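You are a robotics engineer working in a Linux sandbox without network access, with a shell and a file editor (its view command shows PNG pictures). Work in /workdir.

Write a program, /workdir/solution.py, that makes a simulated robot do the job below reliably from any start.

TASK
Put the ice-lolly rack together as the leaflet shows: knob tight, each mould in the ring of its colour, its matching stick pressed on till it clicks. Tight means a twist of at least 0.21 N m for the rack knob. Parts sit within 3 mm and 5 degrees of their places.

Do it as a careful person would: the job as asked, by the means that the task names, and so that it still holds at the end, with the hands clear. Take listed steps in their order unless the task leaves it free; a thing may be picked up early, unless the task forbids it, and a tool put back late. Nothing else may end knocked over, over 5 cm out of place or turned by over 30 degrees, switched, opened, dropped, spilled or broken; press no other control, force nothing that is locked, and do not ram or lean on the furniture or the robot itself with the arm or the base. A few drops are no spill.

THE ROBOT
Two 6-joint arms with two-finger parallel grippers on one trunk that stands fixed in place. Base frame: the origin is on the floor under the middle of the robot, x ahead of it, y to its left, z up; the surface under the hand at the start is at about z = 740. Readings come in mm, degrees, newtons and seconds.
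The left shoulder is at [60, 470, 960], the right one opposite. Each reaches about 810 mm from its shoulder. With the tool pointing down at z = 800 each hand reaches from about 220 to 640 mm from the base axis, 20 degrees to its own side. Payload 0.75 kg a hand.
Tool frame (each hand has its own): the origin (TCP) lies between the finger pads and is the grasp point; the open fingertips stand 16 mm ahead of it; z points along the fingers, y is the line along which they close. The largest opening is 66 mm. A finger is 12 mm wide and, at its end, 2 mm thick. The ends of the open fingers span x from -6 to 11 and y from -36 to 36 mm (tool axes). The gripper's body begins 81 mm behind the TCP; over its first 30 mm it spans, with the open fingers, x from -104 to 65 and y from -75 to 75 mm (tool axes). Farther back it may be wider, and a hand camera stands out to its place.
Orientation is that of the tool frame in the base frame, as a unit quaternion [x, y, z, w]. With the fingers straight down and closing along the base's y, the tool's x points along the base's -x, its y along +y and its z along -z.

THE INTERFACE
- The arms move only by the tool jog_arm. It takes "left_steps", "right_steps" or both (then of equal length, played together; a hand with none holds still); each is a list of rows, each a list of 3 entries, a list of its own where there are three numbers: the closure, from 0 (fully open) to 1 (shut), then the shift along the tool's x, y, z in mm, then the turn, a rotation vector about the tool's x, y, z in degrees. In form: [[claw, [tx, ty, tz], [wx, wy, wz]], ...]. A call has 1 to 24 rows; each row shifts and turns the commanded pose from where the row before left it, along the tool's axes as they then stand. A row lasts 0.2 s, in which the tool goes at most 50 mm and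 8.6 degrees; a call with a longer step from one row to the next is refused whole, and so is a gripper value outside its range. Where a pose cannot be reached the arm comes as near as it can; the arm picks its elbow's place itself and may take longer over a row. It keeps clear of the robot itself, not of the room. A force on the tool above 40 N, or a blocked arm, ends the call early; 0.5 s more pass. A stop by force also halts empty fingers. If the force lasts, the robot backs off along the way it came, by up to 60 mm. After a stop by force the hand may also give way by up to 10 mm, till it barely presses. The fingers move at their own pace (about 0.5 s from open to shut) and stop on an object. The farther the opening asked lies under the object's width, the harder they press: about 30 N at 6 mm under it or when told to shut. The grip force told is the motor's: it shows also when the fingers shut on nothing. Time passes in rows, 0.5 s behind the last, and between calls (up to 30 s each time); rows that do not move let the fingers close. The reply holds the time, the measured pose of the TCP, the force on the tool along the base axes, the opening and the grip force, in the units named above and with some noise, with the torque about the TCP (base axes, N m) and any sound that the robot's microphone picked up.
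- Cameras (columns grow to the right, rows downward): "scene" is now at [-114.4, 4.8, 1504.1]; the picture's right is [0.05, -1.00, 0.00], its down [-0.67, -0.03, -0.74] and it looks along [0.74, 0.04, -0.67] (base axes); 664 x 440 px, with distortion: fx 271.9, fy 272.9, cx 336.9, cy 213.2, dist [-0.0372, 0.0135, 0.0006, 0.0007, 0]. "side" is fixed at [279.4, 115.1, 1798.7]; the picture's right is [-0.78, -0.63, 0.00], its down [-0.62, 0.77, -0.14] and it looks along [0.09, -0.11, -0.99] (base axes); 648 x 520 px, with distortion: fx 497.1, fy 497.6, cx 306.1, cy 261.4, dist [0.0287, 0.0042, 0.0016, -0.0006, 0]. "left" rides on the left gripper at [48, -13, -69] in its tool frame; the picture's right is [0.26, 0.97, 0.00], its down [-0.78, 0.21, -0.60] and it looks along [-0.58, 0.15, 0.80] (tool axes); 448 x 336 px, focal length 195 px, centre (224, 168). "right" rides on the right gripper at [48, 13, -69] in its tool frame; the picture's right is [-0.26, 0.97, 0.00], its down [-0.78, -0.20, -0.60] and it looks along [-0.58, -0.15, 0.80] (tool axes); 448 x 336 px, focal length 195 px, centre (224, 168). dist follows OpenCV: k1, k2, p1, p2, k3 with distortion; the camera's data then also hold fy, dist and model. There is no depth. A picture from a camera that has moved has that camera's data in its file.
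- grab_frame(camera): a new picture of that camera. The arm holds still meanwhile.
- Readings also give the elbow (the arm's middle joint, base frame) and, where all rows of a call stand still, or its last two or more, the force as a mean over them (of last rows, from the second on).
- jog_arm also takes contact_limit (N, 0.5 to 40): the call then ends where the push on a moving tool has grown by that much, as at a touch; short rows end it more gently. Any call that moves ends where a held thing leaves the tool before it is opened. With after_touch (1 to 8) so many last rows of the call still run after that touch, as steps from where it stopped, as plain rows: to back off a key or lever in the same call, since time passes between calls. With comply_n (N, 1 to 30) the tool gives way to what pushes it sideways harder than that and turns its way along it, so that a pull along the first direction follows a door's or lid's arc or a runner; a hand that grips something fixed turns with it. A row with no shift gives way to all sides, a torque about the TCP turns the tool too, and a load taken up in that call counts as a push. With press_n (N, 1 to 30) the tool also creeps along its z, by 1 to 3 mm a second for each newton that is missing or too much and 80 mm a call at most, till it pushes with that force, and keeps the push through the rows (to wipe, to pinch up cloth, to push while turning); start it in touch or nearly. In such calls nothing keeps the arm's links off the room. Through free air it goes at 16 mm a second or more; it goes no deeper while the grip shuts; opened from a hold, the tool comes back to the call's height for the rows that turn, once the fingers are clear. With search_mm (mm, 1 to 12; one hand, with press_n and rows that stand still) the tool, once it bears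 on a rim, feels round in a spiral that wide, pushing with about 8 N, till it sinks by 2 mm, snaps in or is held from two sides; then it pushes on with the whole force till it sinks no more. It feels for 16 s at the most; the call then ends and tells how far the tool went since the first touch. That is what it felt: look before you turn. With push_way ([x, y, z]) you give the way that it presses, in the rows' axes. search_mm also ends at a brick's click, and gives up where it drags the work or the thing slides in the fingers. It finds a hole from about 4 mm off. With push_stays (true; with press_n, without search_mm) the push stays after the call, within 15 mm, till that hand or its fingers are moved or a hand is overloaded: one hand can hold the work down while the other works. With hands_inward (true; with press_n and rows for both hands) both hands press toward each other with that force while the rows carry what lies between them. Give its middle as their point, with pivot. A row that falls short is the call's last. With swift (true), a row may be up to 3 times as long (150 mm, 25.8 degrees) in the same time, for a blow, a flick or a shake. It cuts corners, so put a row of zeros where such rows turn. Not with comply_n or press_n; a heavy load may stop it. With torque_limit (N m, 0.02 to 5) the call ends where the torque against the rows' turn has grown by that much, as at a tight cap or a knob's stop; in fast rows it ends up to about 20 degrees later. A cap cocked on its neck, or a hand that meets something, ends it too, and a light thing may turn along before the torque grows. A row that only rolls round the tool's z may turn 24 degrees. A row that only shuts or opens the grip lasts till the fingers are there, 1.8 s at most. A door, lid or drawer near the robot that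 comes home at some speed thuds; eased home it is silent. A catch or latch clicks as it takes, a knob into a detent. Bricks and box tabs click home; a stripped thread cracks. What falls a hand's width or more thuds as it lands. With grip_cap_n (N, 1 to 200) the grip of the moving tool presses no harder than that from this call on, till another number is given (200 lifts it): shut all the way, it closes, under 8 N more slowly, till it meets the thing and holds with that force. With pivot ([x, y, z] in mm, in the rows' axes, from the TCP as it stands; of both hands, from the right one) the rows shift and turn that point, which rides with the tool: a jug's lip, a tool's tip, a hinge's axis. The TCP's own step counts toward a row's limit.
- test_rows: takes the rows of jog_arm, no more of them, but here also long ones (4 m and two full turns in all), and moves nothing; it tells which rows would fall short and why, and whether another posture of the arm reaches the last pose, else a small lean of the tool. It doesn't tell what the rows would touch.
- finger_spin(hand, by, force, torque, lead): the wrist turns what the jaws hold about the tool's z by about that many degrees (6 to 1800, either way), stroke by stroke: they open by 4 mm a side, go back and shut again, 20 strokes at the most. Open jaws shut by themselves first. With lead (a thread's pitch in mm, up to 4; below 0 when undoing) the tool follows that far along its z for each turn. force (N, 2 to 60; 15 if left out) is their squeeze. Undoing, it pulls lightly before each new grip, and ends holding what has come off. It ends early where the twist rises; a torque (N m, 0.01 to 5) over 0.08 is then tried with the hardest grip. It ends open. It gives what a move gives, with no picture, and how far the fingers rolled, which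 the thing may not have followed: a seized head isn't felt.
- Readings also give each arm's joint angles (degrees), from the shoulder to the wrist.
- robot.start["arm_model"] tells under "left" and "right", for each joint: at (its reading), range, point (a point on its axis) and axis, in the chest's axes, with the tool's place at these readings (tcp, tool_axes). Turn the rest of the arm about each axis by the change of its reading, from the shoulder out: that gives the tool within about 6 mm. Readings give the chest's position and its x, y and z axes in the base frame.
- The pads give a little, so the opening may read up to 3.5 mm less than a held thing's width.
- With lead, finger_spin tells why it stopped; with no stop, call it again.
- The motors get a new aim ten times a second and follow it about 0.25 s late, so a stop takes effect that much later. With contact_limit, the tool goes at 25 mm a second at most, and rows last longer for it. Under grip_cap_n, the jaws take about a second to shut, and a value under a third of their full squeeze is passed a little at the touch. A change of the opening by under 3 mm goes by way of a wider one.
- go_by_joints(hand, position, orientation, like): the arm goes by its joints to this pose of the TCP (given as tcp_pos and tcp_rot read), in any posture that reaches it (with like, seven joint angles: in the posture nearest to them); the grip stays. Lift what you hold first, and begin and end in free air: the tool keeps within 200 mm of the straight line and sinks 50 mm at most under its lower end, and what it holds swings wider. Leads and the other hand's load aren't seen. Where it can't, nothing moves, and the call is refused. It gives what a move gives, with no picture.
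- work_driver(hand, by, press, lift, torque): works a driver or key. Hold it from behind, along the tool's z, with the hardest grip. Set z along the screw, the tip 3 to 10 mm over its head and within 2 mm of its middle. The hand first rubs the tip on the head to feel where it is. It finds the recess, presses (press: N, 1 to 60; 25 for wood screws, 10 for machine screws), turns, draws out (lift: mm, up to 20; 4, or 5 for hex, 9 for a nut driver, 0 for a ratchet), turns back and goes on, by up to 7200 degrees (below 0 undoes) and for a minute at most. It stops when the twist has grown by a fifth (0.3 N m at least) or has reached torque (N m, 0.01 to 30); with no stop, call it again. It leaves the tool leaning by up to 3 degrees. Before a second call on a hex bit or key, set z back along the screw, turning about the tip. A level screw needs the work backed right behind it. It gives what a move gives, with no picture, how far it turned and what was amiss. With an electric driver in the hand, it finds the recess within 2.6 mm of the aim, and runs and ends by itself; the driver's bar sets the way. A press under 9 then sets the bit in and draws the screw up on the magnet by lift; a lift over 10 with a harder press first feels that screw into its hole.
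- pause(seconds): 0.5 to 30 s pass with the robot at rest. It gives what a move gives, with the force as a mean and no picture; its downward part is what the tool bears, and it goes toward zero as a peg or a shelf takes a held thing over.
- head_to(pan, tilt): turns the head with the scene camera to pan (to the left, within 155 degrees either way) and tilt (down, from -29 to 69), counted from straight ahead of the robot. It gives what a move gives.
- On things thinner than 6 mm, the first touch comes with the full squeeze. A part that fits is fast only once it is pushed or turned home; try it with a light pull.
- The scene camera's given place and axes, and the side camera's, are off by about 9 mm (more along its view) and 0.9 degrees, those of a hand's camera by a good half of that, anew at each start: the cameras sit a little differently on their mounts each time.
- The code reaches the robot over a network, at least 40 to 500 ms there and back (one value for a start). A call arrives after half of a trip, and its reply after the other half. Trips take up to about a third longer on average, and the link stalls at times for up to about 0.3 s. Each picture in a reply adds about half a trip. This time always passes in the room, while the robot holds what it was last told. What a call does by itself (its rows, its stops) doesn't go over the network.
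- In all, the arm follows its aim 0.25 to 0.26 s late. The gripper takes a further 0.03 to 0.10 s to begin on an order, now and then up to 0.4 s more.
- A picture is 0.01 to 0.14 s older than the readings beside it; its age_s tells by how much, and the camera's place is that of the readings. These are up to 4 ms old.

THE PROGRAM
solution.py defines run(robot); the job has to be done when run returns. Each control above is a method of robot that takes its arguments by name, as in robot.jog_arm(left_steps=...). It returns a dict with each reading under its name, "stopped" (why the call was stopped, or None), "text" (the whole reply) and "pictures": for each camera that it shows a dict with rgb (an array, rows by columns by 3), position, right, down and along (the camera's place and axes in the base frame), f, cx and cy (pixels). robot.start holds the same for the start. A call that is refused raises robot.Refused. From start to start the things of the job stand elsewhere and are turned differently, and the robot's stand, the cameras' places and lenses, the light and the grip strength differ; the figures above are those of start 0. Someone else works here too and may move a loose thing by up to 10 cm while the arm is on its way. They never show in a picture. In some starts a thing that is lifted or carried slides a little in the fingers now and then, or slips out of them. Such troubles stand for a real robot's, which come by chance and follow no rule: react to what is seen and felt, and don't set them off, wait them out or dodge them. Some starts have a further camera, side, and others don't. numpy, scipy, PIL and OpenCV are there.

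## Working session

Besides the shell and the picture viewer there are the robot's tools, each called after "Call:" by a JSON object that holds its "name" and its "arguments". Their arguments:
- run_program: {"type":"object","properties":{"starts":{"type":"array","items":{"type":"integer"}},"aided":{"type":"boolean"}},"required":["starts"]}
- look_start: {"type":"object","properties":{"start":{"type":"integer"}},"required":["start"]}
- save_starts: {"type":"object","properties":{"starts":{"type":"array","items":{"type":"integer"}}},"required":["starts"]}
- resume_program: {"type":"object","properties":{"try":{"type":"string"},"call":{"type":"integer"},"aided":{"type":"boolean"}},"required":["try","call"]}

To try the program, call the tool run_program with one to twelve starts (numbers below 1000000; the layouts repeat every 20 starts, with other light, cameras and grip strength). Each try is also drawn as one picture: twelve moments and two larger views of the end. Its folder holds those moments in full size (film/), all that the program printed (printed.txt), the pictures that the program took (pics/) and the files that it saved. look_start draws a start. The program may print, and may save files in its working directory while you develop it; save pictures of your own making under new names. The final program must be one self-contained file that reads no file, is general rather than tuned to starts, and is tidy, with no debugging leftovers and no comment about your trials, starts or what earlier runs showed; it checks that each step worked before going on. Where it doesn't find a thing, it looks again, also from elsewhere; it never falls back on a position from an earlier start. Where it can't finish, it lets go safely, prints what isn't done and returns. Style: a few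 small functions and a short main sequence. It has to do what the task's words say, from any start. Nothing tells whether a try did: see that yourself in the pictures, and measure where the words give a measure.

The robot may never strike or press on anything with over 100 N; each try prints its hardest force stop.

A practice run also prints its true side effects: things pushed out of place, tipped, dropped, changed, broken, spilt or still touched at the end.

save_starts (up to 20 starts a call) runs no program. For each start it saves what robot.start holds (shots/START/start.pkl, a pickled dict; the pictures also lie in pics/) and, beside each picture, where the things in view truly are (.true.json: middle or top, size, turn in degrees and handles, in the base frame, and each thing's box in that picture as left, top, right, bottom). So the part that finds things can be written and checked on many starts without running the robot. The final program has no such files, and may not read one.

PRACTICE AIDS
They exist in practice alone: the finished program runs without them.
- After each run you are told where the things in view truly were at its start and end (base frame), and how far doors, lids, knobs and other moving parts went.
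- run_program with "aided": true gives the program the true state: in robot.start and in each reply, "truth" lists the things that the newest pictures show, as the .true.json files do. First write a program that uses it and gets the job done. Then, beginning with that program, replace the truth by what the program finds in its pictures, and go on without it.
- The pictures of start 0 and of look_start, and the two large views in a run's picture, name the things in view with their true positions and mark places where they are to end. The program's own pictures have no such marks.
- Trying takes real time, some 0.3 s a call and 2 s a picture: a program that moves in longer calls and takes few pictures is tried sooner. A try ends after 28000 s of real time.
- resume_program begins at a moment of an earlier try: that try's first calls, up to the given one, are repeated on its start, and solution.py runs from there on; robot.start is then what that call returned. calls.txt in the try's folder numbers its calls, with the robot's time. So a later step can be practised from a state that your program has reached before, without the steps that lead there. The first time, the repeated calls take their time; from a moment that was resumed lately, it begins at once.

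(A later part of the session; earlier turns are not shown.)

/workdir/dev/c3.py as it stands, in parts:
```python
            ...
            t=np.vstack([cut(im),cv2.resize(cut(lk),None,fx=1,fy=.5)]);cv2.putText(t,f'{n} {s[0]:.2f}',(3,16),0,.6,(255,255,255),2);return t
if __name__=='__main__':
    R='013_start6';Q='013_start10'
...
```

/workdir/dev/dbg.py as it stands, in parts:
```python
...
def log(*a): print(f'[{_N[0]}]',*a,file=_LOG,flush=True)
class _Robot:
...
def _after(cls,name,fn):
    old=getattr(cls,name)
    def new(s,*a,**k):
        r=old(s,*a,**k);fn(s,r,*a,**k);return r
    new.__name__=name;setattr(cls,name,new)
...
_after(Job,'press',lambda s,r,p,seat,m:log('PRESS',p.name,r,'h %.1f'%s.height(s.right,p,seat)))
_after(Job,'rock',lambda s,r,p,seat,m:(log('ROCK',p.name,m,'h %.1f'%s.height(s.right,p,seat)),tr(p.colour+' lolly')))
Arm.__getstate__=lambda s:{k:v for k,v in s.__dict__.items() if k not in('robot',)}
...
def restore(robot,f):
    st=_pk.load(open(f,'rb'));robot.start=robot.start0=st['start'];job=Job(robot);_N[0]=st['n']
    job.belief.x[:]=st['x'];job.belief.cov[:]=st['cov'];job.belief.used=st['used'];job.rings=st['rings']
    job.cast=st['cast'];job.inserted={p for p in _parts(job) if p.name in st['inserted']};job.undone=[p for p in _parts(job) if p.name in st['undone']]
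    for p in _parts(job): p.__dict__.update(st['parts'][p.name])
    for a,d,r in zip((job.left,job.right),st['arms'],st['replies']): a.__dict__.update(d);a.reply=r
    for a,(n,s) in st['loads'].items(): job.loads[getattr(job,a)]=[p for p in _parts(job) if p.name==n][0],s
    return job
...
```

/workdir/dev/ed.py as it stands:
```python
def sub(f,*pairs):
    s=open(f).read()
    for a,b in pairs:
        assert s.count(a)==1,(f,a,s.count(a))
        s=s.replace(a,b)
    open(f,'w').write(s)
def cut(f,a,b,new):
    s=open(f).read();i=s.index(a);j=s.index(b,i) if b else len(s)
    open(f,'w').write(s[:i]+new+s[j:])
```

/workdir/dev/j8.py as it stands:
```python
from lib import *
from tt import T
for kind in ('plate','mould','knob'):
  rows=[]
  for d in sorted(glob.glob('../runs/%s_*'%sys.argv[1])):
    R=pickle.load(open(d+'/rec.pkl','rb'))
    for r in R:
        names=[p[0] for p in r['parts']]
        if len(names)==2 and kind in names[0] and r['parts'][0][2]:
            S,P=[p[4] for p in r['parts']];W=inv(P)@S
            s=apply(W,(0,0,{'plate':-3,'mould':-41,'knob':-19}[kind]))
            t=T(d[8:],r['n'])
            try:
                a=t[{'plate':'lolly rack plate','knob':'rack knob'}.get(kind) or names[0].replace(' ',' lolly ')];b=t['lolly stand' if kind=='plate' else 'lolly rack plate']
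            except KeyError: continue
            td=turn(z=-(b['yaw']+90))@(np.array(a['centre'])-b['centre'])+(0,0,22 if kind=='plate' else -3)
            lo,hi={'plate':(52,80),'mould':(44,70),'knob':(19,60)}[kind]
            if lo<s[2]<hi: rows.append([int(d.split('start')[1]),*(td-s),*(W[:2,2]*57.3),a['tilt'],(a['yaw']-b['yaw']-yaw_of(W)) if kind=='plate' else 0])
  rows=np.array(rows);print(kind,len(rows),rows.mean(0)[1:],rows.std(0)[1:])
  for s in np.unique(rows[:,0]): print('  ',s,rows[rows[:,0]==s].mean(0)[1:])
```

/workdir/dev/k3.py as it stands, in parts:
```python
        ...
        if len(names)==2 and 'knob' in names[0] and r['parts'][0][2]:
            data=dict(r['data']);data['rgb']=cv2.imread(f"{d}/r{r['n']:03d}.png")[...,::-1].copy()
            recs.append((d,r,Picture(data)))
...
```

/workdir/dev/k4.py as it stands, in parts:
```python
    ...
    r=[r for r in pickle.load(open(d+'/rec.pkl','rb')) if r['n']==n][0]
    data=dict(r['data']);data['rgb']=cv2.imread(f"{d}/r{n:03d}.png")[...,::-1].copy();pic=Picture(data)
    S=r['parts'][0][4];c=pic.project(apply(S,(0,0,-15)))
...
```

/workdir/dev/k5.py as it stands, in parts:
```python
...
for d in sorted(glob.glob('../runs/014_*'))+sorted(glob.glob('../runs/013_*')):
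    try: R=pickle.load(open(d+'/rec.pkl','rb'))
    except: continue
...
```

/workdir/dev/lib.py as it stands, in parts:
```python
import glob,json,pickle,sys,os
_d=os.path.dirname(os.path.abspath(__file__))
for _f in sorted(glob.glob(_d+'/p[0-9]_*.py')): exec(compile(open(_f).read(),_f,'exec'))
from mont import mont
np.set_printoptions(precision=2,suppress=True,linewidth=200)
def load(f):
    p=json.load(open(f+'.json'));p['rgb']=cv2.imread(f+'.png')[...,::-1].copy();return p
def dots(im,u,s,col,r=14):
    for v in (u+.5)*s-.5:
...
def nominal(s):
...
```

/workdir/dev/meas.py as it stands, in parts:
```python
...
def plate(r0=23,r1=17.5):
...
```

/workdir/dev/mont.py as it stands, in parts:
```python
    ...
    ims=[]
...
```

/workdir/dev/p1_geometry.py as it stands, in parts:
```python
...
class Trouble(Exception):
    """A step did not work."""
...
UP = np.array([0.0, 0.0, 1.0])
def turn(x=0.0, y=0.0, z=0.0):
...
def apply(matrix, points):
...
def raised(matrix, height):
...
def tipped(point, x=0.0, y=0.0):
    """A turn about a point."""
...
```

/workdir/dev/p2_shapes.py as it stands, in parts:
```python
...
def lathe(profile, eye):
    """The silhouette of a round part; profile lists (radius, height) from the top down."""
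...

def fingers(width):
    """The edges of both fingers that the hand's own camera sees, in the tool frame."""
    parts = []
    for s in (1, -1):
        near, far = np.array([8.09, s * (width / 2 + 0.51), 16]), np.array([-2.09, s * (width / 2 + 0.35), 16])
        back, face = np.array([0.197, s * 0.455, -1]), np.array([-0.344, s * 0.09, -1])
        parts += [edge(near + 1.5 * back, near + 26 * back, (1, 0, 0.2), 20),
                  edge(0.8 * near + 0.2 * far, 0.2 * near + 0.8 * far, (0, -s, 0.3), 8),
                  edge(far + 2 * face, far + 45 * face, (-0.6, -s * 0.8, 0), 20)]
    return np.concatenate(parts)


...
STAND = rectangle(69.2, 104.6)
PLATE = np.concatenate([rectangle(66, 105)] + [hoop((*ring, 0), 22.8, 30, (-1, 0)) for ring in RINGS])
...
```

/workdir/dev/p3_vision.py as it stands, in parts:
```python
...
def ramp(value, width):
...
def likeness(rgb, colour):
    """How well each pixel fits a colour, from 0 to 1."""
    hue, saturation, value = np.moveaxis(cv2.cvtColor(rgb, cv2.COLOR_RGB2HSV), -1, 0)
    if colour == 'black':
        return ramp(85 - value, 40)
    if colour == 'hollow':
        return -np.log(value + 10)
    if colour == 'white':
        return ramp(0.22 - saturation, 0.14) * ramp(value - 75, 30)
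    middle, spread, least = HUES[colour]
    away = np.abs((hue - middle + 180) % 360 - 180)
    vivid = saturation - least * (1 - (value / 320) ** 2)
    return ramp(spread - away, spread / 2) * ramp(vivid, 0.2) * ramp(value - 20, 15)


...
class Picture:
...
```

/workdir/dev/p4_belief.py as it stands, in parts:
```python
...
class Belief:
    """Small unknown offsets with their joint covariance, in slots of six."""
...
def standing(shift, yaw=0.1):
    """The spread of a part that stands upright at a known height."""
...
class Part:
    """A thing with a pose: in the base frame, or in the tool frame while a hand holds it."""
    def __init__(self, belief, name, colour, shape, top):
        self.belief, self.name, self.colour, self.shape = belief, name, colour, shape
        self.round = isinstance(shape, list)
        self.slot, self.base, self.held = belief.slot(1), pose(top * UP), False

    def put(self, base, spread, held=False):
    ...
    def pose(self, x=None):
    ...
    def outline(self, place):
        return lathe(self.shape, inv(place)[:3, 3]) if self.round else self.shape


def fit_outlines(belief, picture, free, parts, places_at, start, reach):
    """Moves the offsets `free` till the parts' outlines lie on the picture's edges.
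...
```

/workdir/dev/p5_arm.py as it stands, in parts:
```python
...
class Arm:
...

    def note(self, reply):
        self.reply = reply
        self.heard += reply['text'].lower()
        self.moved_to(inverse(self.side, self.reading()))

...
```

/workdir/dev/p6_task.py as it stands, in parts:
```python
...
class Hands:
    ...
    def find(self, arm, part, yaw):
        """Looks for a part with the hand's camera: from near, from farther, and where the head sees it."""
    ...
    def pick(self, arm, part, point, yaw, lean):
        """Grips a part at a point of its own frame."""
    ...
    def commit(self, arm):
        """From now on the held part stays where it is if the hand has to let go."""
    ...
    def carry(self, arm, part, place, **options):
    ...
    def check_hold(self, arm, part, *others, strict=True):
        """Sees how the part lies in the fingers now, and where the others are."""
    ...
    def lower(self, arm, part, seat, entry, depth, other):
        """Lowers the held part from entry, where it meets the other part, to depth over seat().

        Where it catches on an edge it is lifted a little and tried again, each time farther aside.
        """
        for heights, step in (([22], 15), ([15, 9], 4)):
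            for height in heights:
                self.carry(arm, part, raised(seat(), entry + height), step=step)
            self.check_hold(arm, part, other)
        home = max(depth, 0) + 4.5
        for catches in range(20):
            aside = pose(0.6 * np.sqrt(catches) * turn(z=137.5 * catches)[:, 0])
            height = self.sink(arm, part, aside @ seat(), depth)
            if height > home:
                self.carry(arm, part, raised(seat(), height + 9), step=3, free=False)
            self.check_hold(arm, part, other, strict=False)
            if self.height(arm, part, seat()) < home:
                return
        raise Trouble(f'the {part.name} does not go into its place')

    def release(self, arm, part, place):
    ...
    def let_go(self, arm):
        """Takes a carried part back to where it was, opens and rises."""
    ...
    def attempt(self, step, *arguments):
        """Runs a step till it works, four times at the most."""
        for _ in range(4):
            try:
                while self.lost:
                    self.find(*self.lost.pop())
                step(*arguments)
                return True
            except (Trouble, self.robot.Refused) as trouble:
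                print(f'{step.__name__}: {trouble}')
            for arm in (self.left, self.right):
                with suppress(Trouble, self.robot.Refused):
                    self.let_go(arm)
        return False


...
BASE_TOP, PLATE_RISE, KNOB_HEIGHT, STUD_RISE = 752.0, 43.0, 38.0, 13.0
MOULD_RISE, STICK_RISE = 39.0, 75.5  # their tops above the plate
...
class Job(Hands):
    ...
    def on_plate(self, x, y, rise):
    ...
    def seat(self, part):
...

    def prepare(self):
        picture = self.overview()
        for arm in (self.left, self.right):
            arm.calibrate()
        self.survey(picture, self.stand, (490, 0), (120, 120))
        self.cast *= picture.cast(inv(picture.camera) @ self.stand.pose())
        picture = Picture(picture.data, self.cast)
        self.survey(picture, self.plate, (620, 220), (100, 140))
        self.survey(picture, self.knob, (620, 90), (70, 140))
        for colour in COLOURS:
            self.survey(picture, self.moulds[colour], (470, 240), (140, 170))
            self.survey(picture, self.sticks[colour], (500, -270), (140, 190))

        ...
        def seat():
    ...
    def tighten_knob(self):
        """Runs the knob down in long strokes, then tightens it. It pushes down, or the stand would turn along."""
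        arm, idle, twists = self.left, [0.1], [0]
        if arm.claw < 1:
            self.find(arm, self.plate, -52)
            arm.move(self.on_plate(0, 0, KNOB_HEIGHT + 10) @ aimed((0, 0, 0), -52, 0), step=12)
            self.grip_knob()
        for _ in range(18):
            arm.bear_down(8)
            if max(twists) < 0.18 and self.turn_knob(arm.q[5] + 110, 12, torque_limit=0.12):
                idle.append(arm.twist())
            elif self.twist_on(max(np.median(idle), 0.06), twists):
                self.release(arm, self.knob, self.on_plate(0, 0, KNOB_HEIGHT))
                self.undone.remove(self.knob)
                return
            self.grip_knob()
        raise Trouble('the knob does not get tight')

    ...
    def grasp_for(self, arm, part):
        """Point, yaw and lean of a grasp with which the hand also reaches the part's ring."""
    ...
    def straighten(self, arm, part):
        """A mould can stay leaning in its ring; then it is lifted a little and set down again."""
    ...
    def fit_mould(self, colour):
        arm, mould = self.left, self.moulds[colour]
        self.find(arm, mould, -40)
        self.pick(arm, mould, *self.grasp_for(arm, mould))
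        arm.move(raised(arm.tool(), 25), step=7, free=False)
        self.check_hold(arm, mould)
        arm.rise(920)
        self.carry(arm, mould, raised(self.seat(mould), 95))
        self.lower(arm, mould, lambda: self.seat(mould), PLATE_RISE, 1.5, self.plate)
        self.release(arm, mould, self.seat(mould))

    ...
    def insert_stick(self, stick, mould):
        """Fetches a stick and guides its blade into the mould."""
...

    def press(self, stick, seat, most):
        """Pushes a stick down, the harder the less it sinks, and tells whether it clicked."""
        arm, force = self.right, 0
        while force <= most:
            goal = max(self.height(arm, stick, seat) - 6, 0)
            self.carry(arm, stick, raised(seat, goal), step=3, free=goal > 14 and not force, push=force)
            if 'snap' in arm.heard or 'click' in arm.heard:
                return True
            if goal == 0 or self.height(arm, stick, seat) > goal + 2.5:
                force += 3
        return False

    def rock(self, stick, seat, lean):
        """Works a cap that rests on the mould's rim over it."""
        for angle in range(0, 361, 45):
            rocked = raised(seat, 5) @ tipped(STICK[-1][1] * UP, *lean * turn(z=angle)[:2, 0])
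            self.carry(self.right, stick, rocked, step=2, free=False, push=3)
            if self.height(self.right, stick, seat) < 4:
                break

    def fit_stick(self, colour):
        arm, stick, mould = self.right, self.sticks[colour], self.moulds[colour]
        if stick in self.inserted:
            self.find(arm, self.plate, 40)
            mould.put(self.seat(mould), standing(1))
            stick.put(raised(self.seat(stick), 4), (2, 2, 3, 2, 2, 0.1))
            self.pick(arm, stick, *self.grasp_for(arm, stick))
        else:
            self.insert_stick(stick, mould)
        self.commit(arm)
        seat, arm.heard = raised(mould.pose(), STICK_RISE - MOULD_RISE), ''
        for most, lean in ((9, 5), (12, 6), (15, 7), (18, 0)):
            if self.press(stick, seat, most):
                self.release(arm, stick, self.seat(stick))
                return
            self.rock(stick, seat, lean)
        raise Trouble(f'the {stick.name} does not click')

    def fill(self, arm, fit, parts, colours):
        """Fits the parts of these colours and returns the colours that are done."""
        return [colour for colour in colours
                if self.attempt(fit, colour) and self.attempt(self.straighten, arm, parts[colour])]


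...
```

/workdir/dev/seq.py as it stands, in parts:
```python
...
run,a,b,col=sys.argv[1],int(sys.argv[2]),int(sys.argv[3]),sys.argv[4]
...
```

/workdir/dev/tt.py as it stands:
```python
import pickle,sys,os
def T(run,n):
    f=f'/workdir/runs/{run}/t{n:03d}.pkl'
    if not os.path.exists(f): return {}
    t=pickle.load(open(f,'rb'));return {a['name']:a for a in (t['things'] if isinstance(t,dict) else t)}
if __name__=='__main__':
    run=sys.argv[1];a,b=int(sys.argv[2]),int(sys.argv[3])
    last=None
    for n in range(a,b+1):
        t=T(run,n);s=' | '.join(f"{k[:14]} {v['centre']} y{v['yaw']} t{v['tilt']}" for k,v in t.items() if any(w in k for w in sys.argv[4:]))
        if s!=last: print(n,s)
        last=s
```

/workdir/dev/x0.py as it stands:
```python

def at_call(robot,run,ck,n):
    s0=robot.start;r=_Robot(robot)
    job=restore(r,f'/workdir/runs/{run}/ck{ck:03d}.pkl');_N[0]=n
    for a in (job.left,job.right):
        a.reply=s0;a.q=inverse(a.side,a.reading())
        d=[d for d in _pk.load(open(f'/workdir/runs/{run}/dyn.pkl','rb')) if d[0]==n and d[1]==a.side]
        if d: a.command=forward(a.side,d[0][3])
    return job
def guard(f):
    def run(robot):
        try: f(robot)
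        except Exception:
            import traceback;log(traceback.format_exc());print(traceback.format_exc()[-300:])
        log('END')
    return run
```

View /tmp/m.png

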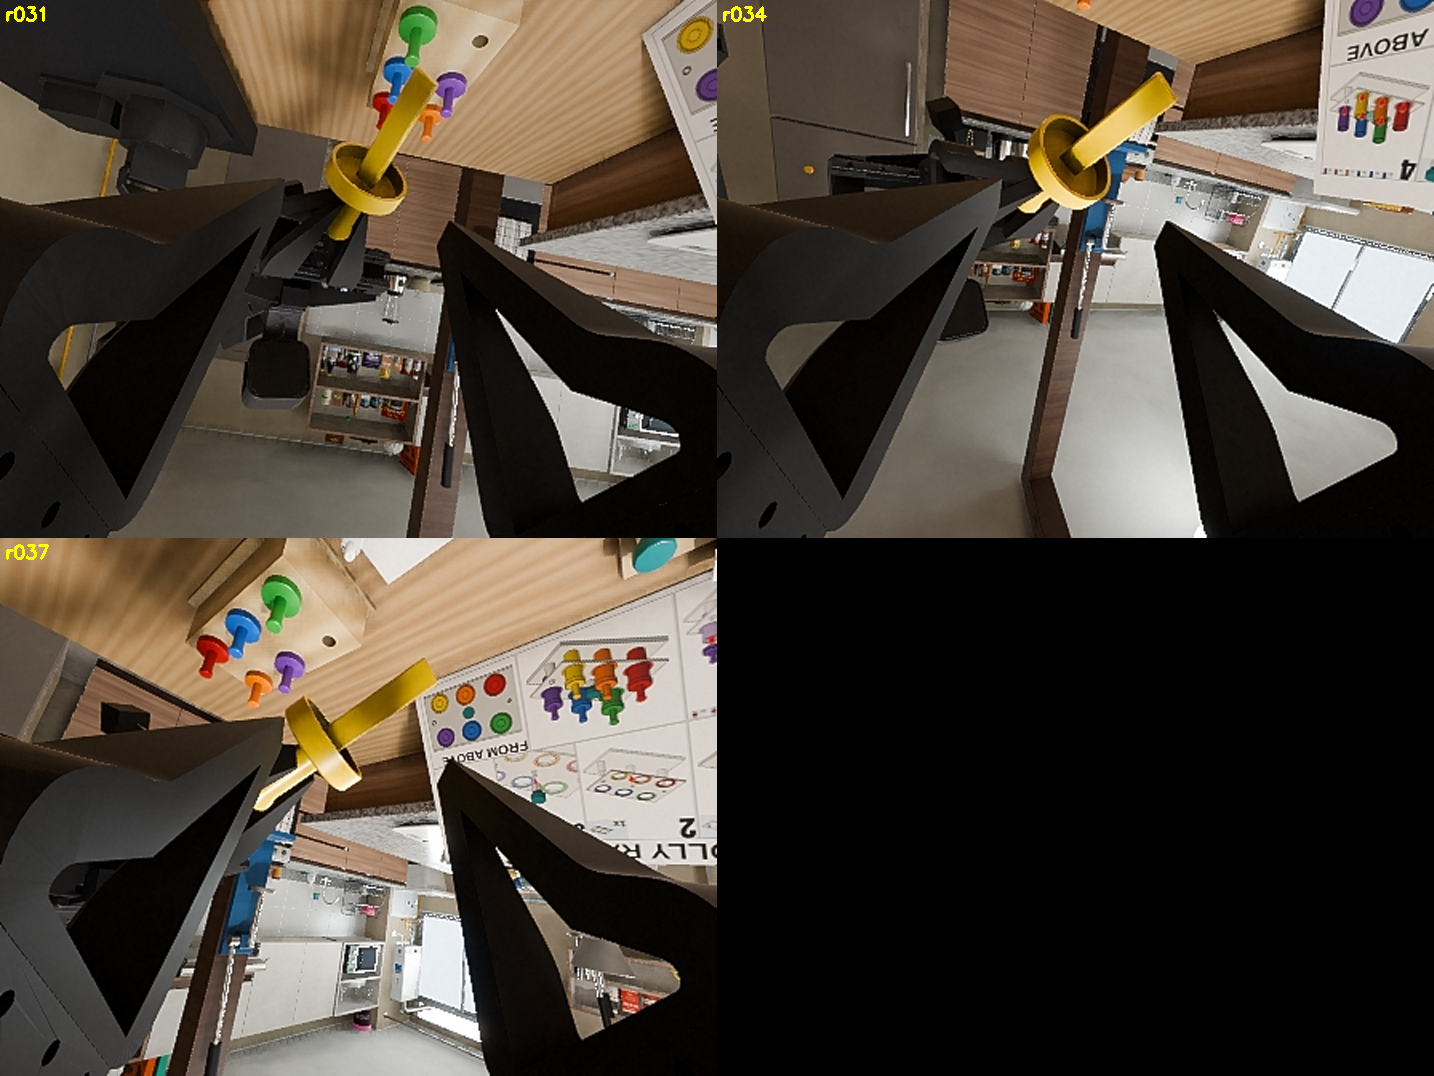

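```bash
cd /workdir/dev; cat > j10.py <<'E'
import re,sys,glob
import numpy as np
from tt import T
np.set_printoptions(precision=2,suppress=True,linewidth=200)
rows=[]
for d in sorted(glob.glob('../runs/%s_*'%sys.argv[1])):
    for s in open(d+'/log.txt').read().split('=== STEP ')[1:]:
        if not s.startswith('fit_stick'): continue
        col=s.split()[1]
        ls=s.split('\n');k=[i for i,l in enumerate(ls) if 'mould' in l and ' fit' in l and '*' in l]
        if not k: continue
        jam=[l for l in ls if 'PRESS' in l];jam='False' in jam[0]
        for l in ls[k[-1]+1:]:
            if 'PRESS' in l: break
            m=re.match(r'\[(\d+)\] r move \[(.*?)\] (push\d+)? ?err \[(.*?)\] \[(.*?)\] F \[(.*?)\]',l)
            if not m: continue
            t=T(d[8:],int(m[1]));a=t[col+' lolly stick'];b=t[col+' lolly mould'];h=a['centre'][2]-826.5
            g=np.array(m[2].split(),float);e=np.array(m[4].split(),float);w=np.array(m[5].split(),float)
            rows.append([int(d.split('start')[1]),'red orange yellow green blue purple'.split().index(col),jam,h,int((m[3] or 'push0')[4:]),*e,*w,*(np.array(a['centre'])-b['centre'])[:2]])
            if h<7.5: break
R=np.array(rows)
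for lo,hi in ((27,40),(20,27),(16,20),(7.5,16),(5.2,7.5),(-2,5.2)):
    r=R[(R[:,3]>lo)&(R[:,3]<=hi)];print(lo,hi,len(r),'push',r[:,4].mean().round(1),'err',r[:,5:8].mean(0),r[:,5:8].std(0),'rot',r[:,8:10].mean(0),'true',r[:,11:].mean(0),r[:,11:].std(0),'resid',(r[:,11:]-r[:,5:7]).mean(0),(r[:,11:]-r[:,5:7]).std(0))
r=R[(R[:,3]>7.5)&(R[:,3]<16)]
for j in (0,1): q=r[r[:,2]==j];print('jam',j,len(q),q[:,5:7].mean(0),q[:,11:].mean(0),q[:,11:].std(0))
r=R[(R[:,3]>20)]
for c in range(6): q=r[r[:,1]==c];print('col',c,(q[:,11:]-q[:,5:7]).mean(0),end='; ')
print()
for c in np.unique(r[:,0]): q=r[r[:,0]==c];print(int(c),(q[:,11:]-q[:,5:7]).mean(0),end='; ')
E
python3 j10.py 020; python3 j8.py 020 | grep -A12 '^mould'; n=$(grep -m1 'STEP fit_mould red' ../runs/020_start17/log.txt | tr -dc 0-9); python3 seq.py 020_start17 $((n+20)) $((n+50)) red m | cut -c1-175
```

```text
27 40 94 push 0.0 err [0.01 0.05 0.03] [0.6  0.55 1.02] rot [0.05 0.02] true [0.2  0.19] [0.74 0.7 ] resid [0.19 0.14] [0.48 0.46]
20 27 111 push 0.0 err [0.34 0.28 1.28] [0.59 0.54 1.4 ] rot [ 0.17 -0.08] true [0.28 0.41] [0.67 0.64] resid [-0.06  0.13] [0.53 0.62]
16 20 76 push 0.5 err [0.62 0.55 2.62] [0.59 0.58 1.97] rot [ 0.31 -0.19] true [0.49 0.54] [0.6  0.57] resid [-0.14 -0.01] [0.55 0.62]
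7.5 16 81 push 2.7 err [ 0.34  0.2  -0.31] [0.59 0.5  1.39] rot [ 0.1  -0.03] true [0.48 0.48] [0.79 0.61] resid [0.14 0.28] [0.55 0.59]
5.2 7.5 63 push 2.9 err [0.49 0.49 1.25] [0.8  0.68 2.42] rot [ 0.21 -0.11] true [0.44 0.57] [0.92 0.66] resid [-0.05  0.08] [0.59 0.59]
-2 5.2 22 push 3.0 err [ 0.07 -0.03 -0.78] [0.33 0.36 1.1 ] rot [-0.    0.11] true [0.   0.41] [0.52 0.49] resid [-0.07  0.44] [0.63 0.48]
jam 0 51 [0.25 0.24] [0.33 0.43] [0.55 0.53]
jam 1 30 [0.48 0.13] [0.73 0.57] [1.03 0.72]
col 0 [-0.09 -0.  ]; col 1 [0.15 0.13]; col 2 [0.15 0.14]; col 3 [-0.16  0.11]; col 4 [0.05 0.34]; col 5 [0.19 0.09]; 
9 [0.26 0.63]; 11 [0.04 0.18]; 13 [-0.03  0.3 ]; 14 [-0.09 -0.09]; 15 [-0.08  0.22]; 16 [0.54 0.05]; 17 [0.21 0.14]; 18 [ 0.06 -0.09]; 19 [-0.19 -0.14]; 20 [ 0.21 -0.06]; 26 [-0.15  0.14]; 28 [-0.11  0.42]; mould 145 [ 0.09 -0.13 -0.11 -0.21  0.15  0.73  0.  ] [0.65 0.52 0.35 0.49 0.41 0.57 0.  ]
   9.0 [-0.17  0.03 -0.12 -0.3   0.21  0.58  0.  ]
   11.0 [ 0.7  -0.06 -0.12 -0.11 -0.1   0.58  0.  ]
   13.0 [-0.29 -0.32 -0.   -0.28  0.18  0.75  0.  ]
   14.0 [ 0.18 -0.59 -0.29 -0.16  0.03  1.    0.  ]
   15.0 [ 0.19  0.22 -0.19 -0.18  0.17  1.    0.  ]
   16.0 [-0.49 -0.22 -0.02 -0.33  0.22  0.42  0.  ]
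   17.0 [-0.13 -0.18 -0.03 -0.26  0.15  0.75  0.  ]
   18.0 [-0.44 -0.48  0.13 -0.13  0.23  0.67  0.  ]
   19.0 [ 0.34  0.22 -0.32 -0.03  0.27  1.    0.  ]
   20.0 [ 0.47  0.11 -0.18 -0.23  0.26  0.58  0.  ]
   26.0 [ 0.04 -0.09  0.11 -0.05 -0.04  0.83  0.  ]
   28.0 [ 0.62 -0.21 -0.32 -0.45  0.27  0.58  0.  ]
460 l [268.9 41.9 867.9] [0.2 -0.5 1.] [-0.3 0.1 -0.] F5.9 |273 38 840 t0
461 l [268.9 41.9 863.] [0.9 0.5 0.6] [-0.2 -0.2 -0.] F5.4 |274 39 834 t1
462 l [268.9 41.9 857.6] [0.1 -1.2 1.8] [-0.4 -0. -0.1] F2.6 |273 38 830 t1
463 l [268.9 41.9 853.4] [0.1 -0.3 0.3] [-0.2 0.1 -0.1] F6.3 |273 39 824 t0
464 l [268.9 41.9 847.6] [0.6 0.1 0.4] [-0.1 -0.4 0.1] F6.4 |273 39 819 t0
465 l [268.9 41.9 842.] [0.2 -0.8 0.6] [-0.1 0. 0.1] F4.5 |273 38 813 t0
466 l [268.9 41.9 836.6] [0.2 -0.3 0.5] [-0.2 -0. -0.] F5.2 |273 39 808 t0
467 l [268.9 41.9 831.1] [0.5 -0.9 3.9] [-0.5 -0.5 0.1] F12.4 |273 38 806 t1
467 SINK red mould h 13.2 CAUGHT
468 l [268.9 41.9 844.] [-0.6 -0.7 -1.9] [-0.3 0.3 0.1] F-9.4 |272 38 813 t1
469 fit red mould* 0.70 d[0.1 -0. -0.] at[-4. -0.5 -11.4][-20.5 -0.4 -53.5]; plate 0.54 d[0.5 0.3 0.1] at[309.9 -24.4 794.9][0. -0. -0.3];
470 l [268.4 42.4 836.2] [0.4 -0.2 0.7] [-0.2 -0.1 0.1] F4.3 |273 39 808 t0
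471 l [268.4 42.4 830.9] [-0. -1.2 3.9] [-0.4 -0.2 0.1] F13.8 |272 38 806 t1
471 SINK red mould h 13.0 CAUGHT
472 l [268.9 41.9 843.8] [-0.6 -0.5 -1.4] [-0.1 0. -0.] F-8.2 |272 39 813 t0
473 fit red mould* 0.75 d[0. 0. 0.] at[-4. -0.5 -11.5][-20.7 -0.5 -53.4]; plate 0.53 d[0.1 -0. 0.1] at[309.9 -24.4 794.9][0. -0. -0.3];
474 l [269. 41. 836.6] [1. -0.3 1.3] [-0.1 -0.1 0.2] F8.7 |273 38 809 t0
475 l [269. 41. 831.8] [0.7 -0.7 3.] [-0.1 -0.1 -0.3] F15.3 |273 38 806 t0
476 l [269. 41. 828.8] [0.9 -0.9 6.] [-0.3 -0.3 -0.5] F19.7 |274 38 806 t0
476 SINK red mould h 13.0 CAUGHT
477 l [268.9 41.9 843.8] [-0.4 -1.2 -1.6] [0.1 0.3 -0.] F-9.0 |272 38 813 t1
478 fit red mould* 0.74 d[0.2 -0.1 0.1] at[-4.2 -0.5 -11.5][-21.1 -0.8 -53.3]; plate 0.54 d[-0.1 -0.1 0.1] at[309.9 -24.4 794.9][0. -0. -0.3];
479 l [269.4 42.7 836.3] [-0.2 -0.3 0.5] [-0.1 -0.2 -0.2] F5.7 |273 39 808 t0
480 l [269.4 42.7 830.8] [-0.1 -1.5 4.1] [-0.4 -0.1 -0.1] F9.6 |273 38 806 t1
480 SINK red mould h 13.1 CAUGHT
481 l [268.8 41.9 843.8] [0.6 -0.5 -1.5] [-0.2 0.2 0.] F-7.9 |273 38 813 t1
482 fit red mould* 0.73 d[0. -0.1 0.] at[-4.2 -0.5 -11.5][-21.2 -0.8 -53.2]; plate 0.53 d[-0.1 -0. -0.1] at[309.9 -24.4 794.9][0. -0. -0.3];
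483 l [267.6 41.7 837.] [1.4 -0.1 0.] [-0.1 -0.3 0.2] F4.5 |273 38 808 t1
484 l [267.6 41.7 831.1] [1. -0.8 3.6] [-0.4 -0.4 0.3] F14.3 |272 38 806 t1
484 SINK red mould h 12.9 CAUGHT
485 l [268.7 41.9 843.6] [-0.5 -0.7 -1.7] [-0.1 0.2 0.1] F-8.8 |272 38 813 t1
486 fit red mould* 0.69 d[0.4 -0.4 0.] at[-4.1 -0.5 -11.4][-20.6 -0.5 -53.5]; plate 0.56 d[0.1 -0. 0.2] at[309.9 -24.4 794.9][0. -0. -0.3];
487 l [269.9 41.2 836.] [-0.7 -0.6 1.4] [-0. 0.2 0.] F1.2 |273 38 808 t1
488 l [269.9 41.2 831.4] [0.2 -0.9 3.4] [-0.1 -0.2 -0.1] F13.3 |274 38 806 t0
489 l [269.9 41.2 828.8] [0.2 -0.8 5.8] [-0.6 -0.5 -0.1] F16.5 |274 38 806 t0
489 SINK red mould h 12.9 CAUGHT
490 l [268.7 42. 843.7] [-0.3 -0.9 -2.] [-0.1 0.2 -0.] F-8.8 |272 38 813 t1
```

```bash
cd /workdir/dev; cat > j11.py <<'E'
import re,sys,glob
from lib import *
from tt import T
RG=dict(red=(-42,66),orange=(-42,0),yellow=(-42,-66),green=(42,66),blue=(42,0),purple=(42,-66))
rows=[]
for d in sorted(glob.glob('../runs/%s_*'%sys.argv[1])):
    for s in open(d+'/log.txt').read().split('=== STEP ')[1:]:
        if not s.startswith('fit_mould'): continue
        col=s.split()[1];ms=[]
        for l in s.split('\n'):
            m=re.match(r'\[(\d+)\] l move \[(.*?)\] (push\d+)? ?err \[(.*?)\] \[(.*?)\] F \[(.*?)\]',l)
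            if m:
                t=T(d[8:],int(m[1]));a=t.get(col+' lolly mould')
                if a: ms.append((np.array(m[2].split(),float),np.array(m[4].split(),float),np.array(a['centre']),a['tilt']))
            if 'SINK' in l:
                k=[v for v in ms if v[2][2]>807][-1]
                rows.append((d[8:],col,'CAUGHT' in l,float(l.split(' h ')[1].split()[0]),k,ms[-1]))
for key in sorted({r[:2] for r in rows}):
    R=[r for r in rows if r[:2]==key]
    if len(R)>4:
        ok=R[-1];p0=ok[4][0]+ok[4][1]
        print(key,'final',ok[5][2][:2])
        print('   ',' '.join('%s(%.1f %.1f|%d %d t%d)'%('c' if r[2] else 'OK',*(r[4][0]+r[4][1]-R[0][4][0])[:2],*(r[4][2]-ok[5][2])[:2],r[4][3]) for r in R))
E
python3 j11.py 020
```

```text
('020_start11', 'red') final [268.  38.]
    c(0.4 -0.7|1 -1 t0) c(-0.7 0.5|0 0 t0) c(-0.2 -0.8|0 -1 t0) c(0.7 0.5|1 0 t0) c(-1.4 -0.8|-1 -1 t0) c(0.3 0.2|0 0 t0) OK(-0.2 1.8|0 1 t0)
('020_start11', 'yellow') final [272. -95.]
    c(0.4 0.7|1 2 t0) c(-0.1 0.6|1 2 t0) c(-0.5 -0.8|0 0 t0) c(0.4 0.1|1 1 t1) OK(-0.7 -0.3|0 1 t0)
('020_start14', 'red') final [256.  41.]
    c(0.2 -0.8|0 -3 t1) c(-1.6 1.0|-2 0 t1) c(-1.1 0.8|-2 -1 t1) c(0.4 1.6|0 0 t2) c(-1.6 0.6|-1 -1 t1) c(-1.4 1.0|-2 -1 t1) OK(-1.3 0.8|-1 -1 t1)
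('020_start17', 'blue') final [353. -28.]
    c(-0.2 0.0|0 0 t1) c(-0.7 1.1|0 0 t1) c(-0.9 -1.2|0 -2 t0) c(-1.0 1.3|0 1 t0) c(-2.0 0.1|-1 0 t0) c(1.9 -1.8|3 -2 t0) OK(0.7 0.8|1 0 t0)
('020_start17', 'orange') final [270. -26.]
    c(0.0 0.3|0 0 t1) c(0.1 0.2|1 0 t0) c(1.1 -0.8|1 -1 t0) c(1.2 -0.1|1 -1 t0) c(-0.3 -1.0|0 -2 t0) c(1.2 -0.6|2 -1 t0) c(-0.4 1.2|0 1 t0) c(-0.5 -1.0|0 -2 t0) c(1.6 -1.1|2 -2 t1) OK(-0.4 0.0|0 -1 t1)
('020_start17', 'red') final [273.  37.]
    c(0.2 -0.3|0 2 t0) c(-0.1 0.3|0 2 t0) c(1.1 -1.2|0 1 t0) c(0.3 0.5|0 2 t0) c(0.1 -0.3|0 1 t1) c(0.3 -1.3|0 1 t1) c(-0.5 -0.8|-1 1 t1) c(0.7 -1.7|0 1 t0) c(-0.8 0.1|-1 2 t1) c(-0.2 1.2|0 3 t1) c(0.2 -0.7|-1 1 t1) c(-1.7 1.3|-2 4 t1) c(-0.4 -1.2|0 0 t0) c(-0.3 -0.9|-1 0 t1) c(-0.6 0.9|-1 2 t1) c(-0.4 0.1|-1 1 t0) c(-0.6 -0.3|-1 1 t0) OK(0.7 -1.2|1 -1 t1)
('020_start18', 'blue') final [355. -28.]
    c(-0.3 0.8|-2 0 t1) c(0.1 1.4|-1 1 t2) c(0.3 -0.5|-1 -1 t2) c(1.0 1.0|-1 0 t4) c(1.3 0.9|0 0 t4) OK(1.1 0.8|0 0 t4)
```

```bash
cd /workdir/dev; python3 - <<'E'
from ed import sub,cut
sub('p2_shapes.py',("def fingers(width):",'''def unhidden(outline, eye, posts):
    """Leaves out the points that lie behind upright posts, each given as x, y, radius and height."""
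    for x, y, radius, height in posts:
        sight = outline[:, :1] + np.linspace(0, height / eye[2], 12)[:, None] * (eye - outline[:, :1])
        outline = outline[norm(sight[..., :2] - (x, y), axis=2).min(1) > radius]
    return outline


def fingers(width):'''))
sub('p4_belief.py',("        self.round = isinstance(shape, list)\n","        self.round, self.posts = isinstance(shape, list), []\n"),
("        return lathe(self.shape, inv(place)[:3, 3]) if self.round else self.shape","        eye = inv(place)[:3, 3]\n        return lathe(self.shape, eye) if self.round else unhidden(self.shape, eye, self.posts)"))
E
cat > k6.py <<'E'
from lib import *
import lib,re
from multiprocessing import Pool
RG=dict(red=(-42,66),orange=(-42,0),yellow=(-42,-66),green=(42,66),blue=(42,0),purple=(42,-66))
def cases(d):
    R=pickle.load(open(d+'/rec.pkl','rb'));out=[]
    cks={int(f[-7:-4]):pickle.load(open(f,'rb')) for f in glob.glob(d+'/ck*.pkl')}
    nr=min(int(l[1:l.index(']')]) for l in open(d+'/log.txt') if 'STEP meet_rack' in l)
    for r in R:
        for p,sh in zip(r['parts'],r['shares']):
            if p[1]=='white' and not r['k'] and sh>.19 and os.path.exists(f"{d}/r{r['n']:03d}.png") and r['n']<(630 if 'start9' in d else 999):
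                ck=cks[max(k for k in cks if k<=r['n'])];cast=cks[max(cks)]['arms'][int(r['n']>nr)]['cast']
                posts=[(0,0,13,38)]*('knob' not in ck['undone'])
                for c,xy in RG.items():
                    if c+' mould' not in ck['undone']: posts.append((*xy,17,39))
                    if c+' stick' not in ck['undone']: posts+=[(*xy,20,41),(*xy,7,75)]
                first=not any(o[2]==p[0] and (o[1]>nr)==(r['n']>nr) for o in out) and (p[0]=='stand' or r['n']>nr)
                out.append((d,r['n'],p[0],p[4],r['data'],1.0 if first else cast,posts,'first' if first else p[0]+('R' if r['n']>nr else 'L')))
    print(d[12:],[a['cast'] for a in cks[max(cks)]['arms']],cks[max(cks)]['cast'])
    return out
L0=likeness
def one(a):
    d,n,name,P,data,cast,posts,kind=a
    data=dict(data);data['rgb']=cv2.imread(f"{d}/r{n:03d}.png")[...,::-1].copy();pic=Picture(data,cast);res=[]
    for up,(m,w) in ((0,(.22,.14)),(1,(.22,.14)),(1,(.16,.26)),(1,(.15,.2)),(1,(.18,.24))):
        def lk(rgb,colour):
            hue, saturation, value = np.moveaxis(cv2.cvtColor(rgb, cv2.COLOR_RGB2HSV), -1, 0)
            return ramp(m - saturation, w) * ramp(value - 75, 30)
        lib.likeness=lk
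        b=Belief(1);p=Part(b,name,'white',PLATE if name=='plate' else STAND,0);p.posts=posts*up;p.put(P,standing(2,1))
        x,cov,sh=fit_outlines(b,pic,p.slot,[p],lambda x:[p.pose(x)],b.x,8)
        b.x[:2]=(9,-7);p.put(p.pose(),standing(.1));x2,cov,sh2=fit_outlines(b,pic,p.slot,[p],lambda x:[p.pose(x)],b.x,8)
        res.append((sh[0],norm(x[:2]),sh2[0]))
    return kind,np.array(res),d,n
if __name__=='__main__':
    C=[c for d in sorted(glob.glob('../runs/020_*')) for c in cases(d)]
    with Pool(os.cpu_count()) as p: R=p.map(one,C)
    for k in sorted({r[0] for r in R}):
        a=np.array([r[1] for r in R if r[0]==k]);print(k,len(a),'min',a[:,:,0].min(0),'p5',np.percentile(a[:,:,0],5,0),'mean',a[:,:,0].mean(0),'\n    shift',np.percentile(a[:,:,1],95,0),'wrong',a[:,:,2].max(0))
E
time python3 k6.py
```

```text
start11 [array([1.03, 1.02, 0.95], dtype=float32), array([1.01, 1.  , 0.98], dtype=float32)] [1. 1. 1.]
start13 [array([0.98, 1.  , 1.02], dtype=float32), array([1.  , 1.  , 0.99], dtype=float32)] [1.02 1.01 0.98]
start14 [array([1.07, 1.  , 0.92], dtype=float32), array([0.97, 1.02, 1.01], dtype=float32)] [1.04 1.01 0.95]
start15 [array([1., 1., 1.], dtype=float32), array([1.05, 0.99, 0.96], dtype=float32)] [1.02 1.   0.98]
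start16 [array([1.01, 1.  , 0.99], dtype=float32), array([1.01, 1.  , 0.98], dtype=float32)] [1.02 1.   0.98]
start17 [array([1.03, 1.  , 0.97], dtype=float32), array([1.04, 0.99, 0.97], dtype=float32)] [1.01 1.01 0.99]
start18 [array([1.02, 1.01, 0.97], dtype=float32), array([1.03, 1.  , 0.96], dtype=float32)] [1.05 0.99 0.96]
start19 [array([1.03, 1.  , 0.97], dtype=float32), array([1.01, 1.  , 0.99], dtype=float32)] [1.   1.01 1.  ]
start20 [array([1.02, 1.  , 0.98], dtype=float32), array([1.03, 1.01, 0.96], dtype=float32)] [0.99 1.   1.01]
start26 [array([1.05, 1.  , 0.95], dtype=float32), array([1.04, 1.  , 0.96], dtype=float32)] [1.05 1.   0.95]
start28 [array([1.  , 1.01, 0.99], dtype=float32), array([1.03, 1.  , 0.97], dtype=float32)] [1.01 1.   0.98]
start9 [array([1.02, 1.  , 0.98], dtype=float32), array([1.03, 1.  , 0.97], dtype=float32)] [0.99 1.01 1.  ]
first 24 min [0.55 0.72 0.76 0.71 0.79] p5 [0.57 0.76 0.8  0.8  0.8 ] mean [0.77 0.88 0.9  0.9  0.9 ] 
    shift [0.07 0.07 0.08 0.08 0.08] wrong [0.22 0.22 0.2  0.2  0.21]
plateL 683 min [0.4  0.55 0.5  0.45 0.52] p5 [0.53 0.67 0.61 0.59 0.64] mean [0.77 0.84 0.84 0.83 0.84] 
    shift [0.06 0.06 0.06 0.07 0.06] wrong [0.21 0.21 0.22 0.23 0.23]
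plateR 384 min [0.2  0.37 0.63 0.63 0.62] p5 [0.35 0.56 0.69 0.69 0.69] mean [0.5  0.74 0.86 0.85 0.84] 
    shift [0.08 0.08 0.11 0.11 0.1 ] wrong [0.14 0.2  0.17 0.17 0.17]
standL 101 min [0.23 0.23 0.23 0.23 0.23] p5 [0.27 0.27 0.26 0.26 0.27] mean [0.61 0.61 0.61 0.61 0.61] 
    shift [0.33 0.33 0.31 0.31 0.31] wrong [0.29 0.29 0.27 0.24 0.29]
real	4m37.712s
user	8m49.547s
sys	0m7.405s
```

```bash
cd /workdir/dev; python3 - <<'E'
from ed import sub,cut
sub('p3_vision.py',("ramp(0.22 - saturation, 0.14)","ramp(0.18 - saturation, 0.24)"))
sub('p4_belief.py',("isinstance(shape, list), []","isinstance(shape, list), {}"),("self.posts)","self.posts.values())"))
sub('p6_task.py',("    def prepare(self):",'''    def leave(self, arm, part, place):
        """Lets go of a part in its place on the rack, where it then hides some of the plate."""
        (x, y, top), (radius, height) = apply(inv(self.plate.pose()), place[:3, 3]), max(part.shape)
        self.plate.posts[part.name] = x, y, radius, top + height
        self.release(arm, part, place)

    def prepare(self):'''),
("self.release(arm, self.knob, self.on_plate(0, 0, KNOB_HEIGHT))","self.leave(arm, self.knob, self.on_plate(0, 0, KNOB_HEIGHT))"),
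("self.release(arm, mould, self.seat(mould))","self.leave(arm, mould, self.seat(mould))"),
("self.release(arm, stick, self.seat(stick))","self.leave(arm, stick, self.seat(stick))"),
("for catches in range(20):\n            aside = pose(0.6 *","for catches in range(32):\n            aside = pose(0.45 *"),
("""                while self.lost:
                    self.find(*self.lost.pop())
""","""                while self.lost:
                    self.find(*self.lost[-1])
                    self.lost.pop()
"""))
cut('p6_task.py',"    def press(","    def fill(",'''    def press(self, stick, seat, most):
        """Pushes a stick down, the harder the less it sinks, and tells whether it clicked."""
        arm, force = self.right, 0
        while force <= most and not arm.heard_click():
            goal = max(self.height(arm, stick, seat) - 6, 0)
            force = max(force, 3 * (goal < 19))
            self.carry(arm, stick, raised(seat, goal), step=3, free=not force, push=force)
            if goal == 0 or self.height(arm, stick, seat) > goal + 3.5:
                force += 3
        return arm.heard_click()

    def swing(self, stick, seat, way, lean):
        """Swings a cap that rests on the mould's rim to one side, so that its skirt hooks over the rim."""
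        swung = raised(seat, 4.5) @ tipped(20 * UP, *lean * turn(z=way - 90)[:2, 0])
        self.carry(self.right, stick, swung, step=1.5, free=False, push=2)

    def press_home(self, stick, seat):
        arm = self.right
        arm.heard = ''
        if self.press(stick, pose((-0.5, -0.4, 0)) @ seat, 9):
            return
        for lean, way in product((6, 8), (220, 40, 130, 310, 175, 355, 265, 85)):
            self.check_hold(arm, stick, strict=False)
            self.swing(stick, seat, way, lean)
            if self.press(stick, seat, 9):
                return
        raise Trouble(f'the {stick.name} does not click')

    def fit_stick(self, colour):
        arm, stick, mould = self.right, self.sticks[colour], self.moulds[colour]
        if stick in self.inserted:
            self.find(arm, self.plate, 40)
            mould.put(self.seat(mould), standing(1))
            stick.put(raised(self.seat(stick), 4), (2, 2, 3, 2, 2, 0.1))
            self.pick(arm, stick, *self.grasp_for(arm, stick))
        else:
            self.insert_stick(stick, mould)
        self.commit(arm)
        self.press_home(stick, raised(mould.pose(), STICK_RISE - MOULD_RISE))
        self.leave(arm, stick, self.seat(stick))

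''')
sub('p5_arm.py',("    def note(self, reply):",'''    def heard_click(self):
        return 'snap' in self.heard or 'click' in self.heard

    def note(self, reply):'''))
sub('dbg.py',("_after(Job,'rock',lambda s,r,p,seat,m:(log('ROCK',p.name,m,","_after(Job,'swing',lambda s,r,p,seat,m,l:(log('ROCK',p.name,m,"))
E
cat > x3.py <<'E'
def with_posts(job):
    for p in [job.knob,*job.moulds.values(),*job.sticks.values()]:
        if p not in job.undone:
            place=job.on_plate(0,0,38) if p is job.knob else job.seat(p)
            (x,y,top),(r,h)=apply(inv(job.plate.pose()),place[:3,3]),max(p.shape);job.plate.posts[p.name]=x,y,r,top+h
@guard
def run(robot):
    r=_Robot(robot);job=restore(r,'/workdir/runs/020_start9/ck451.pkl');with_posts(job)
    old=Job.press;ways=dict(zip(job.rings,(40,220,130,310,0,85)));done=set()
    def press(s,stick,seat,most):
        if stick not in done:
            done.add(stick);seat=pose(2.5*turn(z=ways[stick.colour])[:,0]+(.5,.4,0))@seat;log('OFFSET',ways[stick.colour])
        return old(s,stick,seat,most)
    Job.press=press
    for c in job.rings:
        try: job.fit_stick(c);job.straighten(job.right,job.sticks[c])
        except Trouble as e: log('TROUBLE',e);job.let_go(job.right)
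E
./mk.sh dbg.py x0.py x3.py; ls ../runs/020_start9/ck45*; sed -n '449,453p' ../runs/020_start9/calls.txt | cut -c1-100
```

```text
1155 ../solution.py
../runs/020_start9/ck451.pkl
449 838.8 s grab_frame
450 842.8 s jog_arm
451 843.5 s grab_frame
452 845.6 s jog_arm
453 847.6 s go_by_joints
```

Call:
{"name": "resume_program", "arguments": {"try": "020_start9", "call": 451, "aided": true}}

```text
start 9: the program ran to its end; ended at 1595 s after 456 calls; force stops 0; side effects: none; picture: runs/022_start9/film.png
truly, at the start (base frame, mm): lolly stand middle [463.0, -27.0, 774.0], turned -90.0 degrees; lolly rack plate middle [627.0, 230.0, 770.0], turned -90.0 degrees; red lolly mould middle [497.0, 230.0, 789.0], turned 180.0 degrees; orange lolly mould middle [427.0, 300.0, 789.0], turned 180.0 degrees; yellow lolly mould middle [497.0, 160.0, 789.0], turned 180.0 degrees; green lolly mould middle [427.0, 160.0, 789.0], turned 180.0 degrees; blue lolly mould middle [497.0, 300.0, 789.0], turned 180.0 degrees; purple lolly mould middle [427.0, 230.0, 789.0], turned 180.0 degrees; rack knob middle [627.0, 85.0, 767.0], turned 180.0 degrees; red lolly stick middle [437.0, -334.0, 807.0], turned 176.0 degrees; orange lolly stick middle [507.0, -339.0, 807.0], turned 176.0 degrees; yellow lolly stick middle [517.0, -199.0, 807.0], turned 176.0 degrees; green lolly stick middle [447.0, -195.0, 807.0], turned 176.0 degrees; blue lolly stick middle [442.0, -264.0, 807.0], turned 176.0 degrees; purple lolly stick middle [512.0, -269.0, 807.0], turned 176.0 degrees; stick block middle [477.0, -267.0, 774.0], turned -94.0 degrees
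truly, at the end (base frame, mm): lolly stand middle [314.0, -27.0, 774.0], turned -91.0 degrees; lolly rack plate middle [315.0, -28.0, 792.0], turned -91.0 degrees; red lolly mould middle [273.0, 39.0, 793.0], turned -167.0 degrees; orange lolly mould middle [272.0, -26.0, 794.0], turned 179.0 degrees; yellow lolly mould middle [272.0, -93.0, 795.0], turned 162.0 degrees; green lolly mould middle [359.0, 37.0, 793.0], turned -179.0 degrees; blue lolly mould middle [356.0, -28.0, 793.0], turned 177.0 degrees; purple lolly mould middle [356.0, -94.0, 793.0], turned -168.0 degrees; rack knob middle [314.0, -27.0, 814.0], turned 164.0 degrees; red lolly stick middle [274.0, 39.0, 827.0], turned -169.0 degrees; orange lolly stick middle [274.0, -29.0, 828.0], turned 180.0 degrees; yellow lolly stick middle [279.0, -89.0, 827.0], turned 170.0 degrees; green lolly stick middle [359.0, 37.0, 827.0], turned 176.0 degrees; blue lolly stick middle [357.0, -28.0, 827.0], turned 177.0 degrees; purple lolly stick middle [356.0, -94.0, 826.0], turned 176.0 degrees; mould board middle [462.0, 230.0, 750.0], turned -90.0 degrees
```

```bash
cd /workdir/dev; grep -E "OFFSET|PRESS|ROCK|TROUBLE|UPRIGHT|snap" ../runs/022_start9/log.txt | sed -E 's/ stick//; s/! jog_arm \{\} //; s/\] \[.*//' | tr '\n' ' ' | sed -E 's/PRESS \w+ /P /g; s/ROCK \w+ /R/g; s/\[[0-9]+\] (P|R)/\1/g; s/(\[[0-9]+\] OFFSET)/\n\1/g'
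```

```text
[472] OFFSET 40 P False h 5.3 R220 h 6.6 P False h 4.0 R40 h 6.1 P False h 6.2 R130 h 6.2 P False h 6.1 R310 h 6.7 P False h 6.2 R175 h 7.4 P False h 6.3 R355 h 6.5 P False h 6.1 R265 h 6.6 P False h 5.9 R85 h 6.5 P False h 4.9 R220 h 3.9 [523 P True h 0.7 [527] UPRIGHT True purple [0.1 0.5 0.1] 
[548] OFFSET 220 P False h 5.2 R220 h 5.3 P False h 3.9 R40 h 6.4 P False h 6.5 R130 h 6.5 P False h 6.6 R310 h 6.3 P False h 6.5 R175 h 6.7 [578 P True h 0.0 [582] UPRIGHT True blue [-0.1 -0.   0.1] 
[603] OFFSET 130 P False h 6.1 R220 h 5.5 P False h 4.6 R40 h 6.5 P False h 6.7 R130 h 7.0 P False h 6.6 R310 h 6.6 P False h 6.3 R175 h 7.2 P False h 6.4 R355 h 5.0 [639 P True h -0.2 [643] UPRIGHT True green [ 0.7 -0.4  0.2] 
[664] OFFSET 310 P False h 6.4 R220 h 6.6 P False h 3.2 R40 h 6.4 P False h 2.4 R130 h 0.9 P False h 0.5 R310 h 2.3 P False h 0.7 R175 h 1.1 P False h 0.8 R355 h 1.2 P False h 1.3 R265 h 2.4 P False h 0.8 R85 h 1.0 P False h 1.1 R220 h 2.8 P False h 0.5 R40 h 1.0 P False h 1.4 R130 h 1.8 P False h 1.8 R310 h 3.3 P False h 1.8 R175 h 2.3 P False h 1.4 R355 h 1.3 P False h 1.4 R265 h 3.9 P False h 1.5 R85 h 0.6 P False h 1.2 [752] TROUBLE the yellow does not click 
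[776] OFFSET 0 P False h 5.4 R220 h 6.0 P False h 4.4 R40 h 6.0 P False h 5.7 R130 h 4.5 [797 P True h 1.2 [801] UPRIGHT True orange [ 0.3 -0.8  0.6] 
[822] OFFSET 85 P False h 4.6 R220 h 5.1 P False h 4.0 R40 h 4.6 P False h 4.3 R130 h 4.8 P False h 5.1 R310 h 6.3 P False h 5.3 R175 h 5.3 P False h 5.4 R355 h 5.9 P False h 5.3 R265 h 6.7 P False h 5.4 R85 h 5.0 P False h 5.3 R220 h 5.5 P False h 3.7 R40 h 3.1 P False h 3.3 R130 h 4.5 P False h 3.5 R310 h 5.9 P False h 3.6 R175 h 4.7 P False h 4.9 R355 h 5.7 P False h 4.7 R265 h 5.8 [903 P True h 1.2 [907] UPRIGHT True red [ 1.5 -0.3  0.1] 
```

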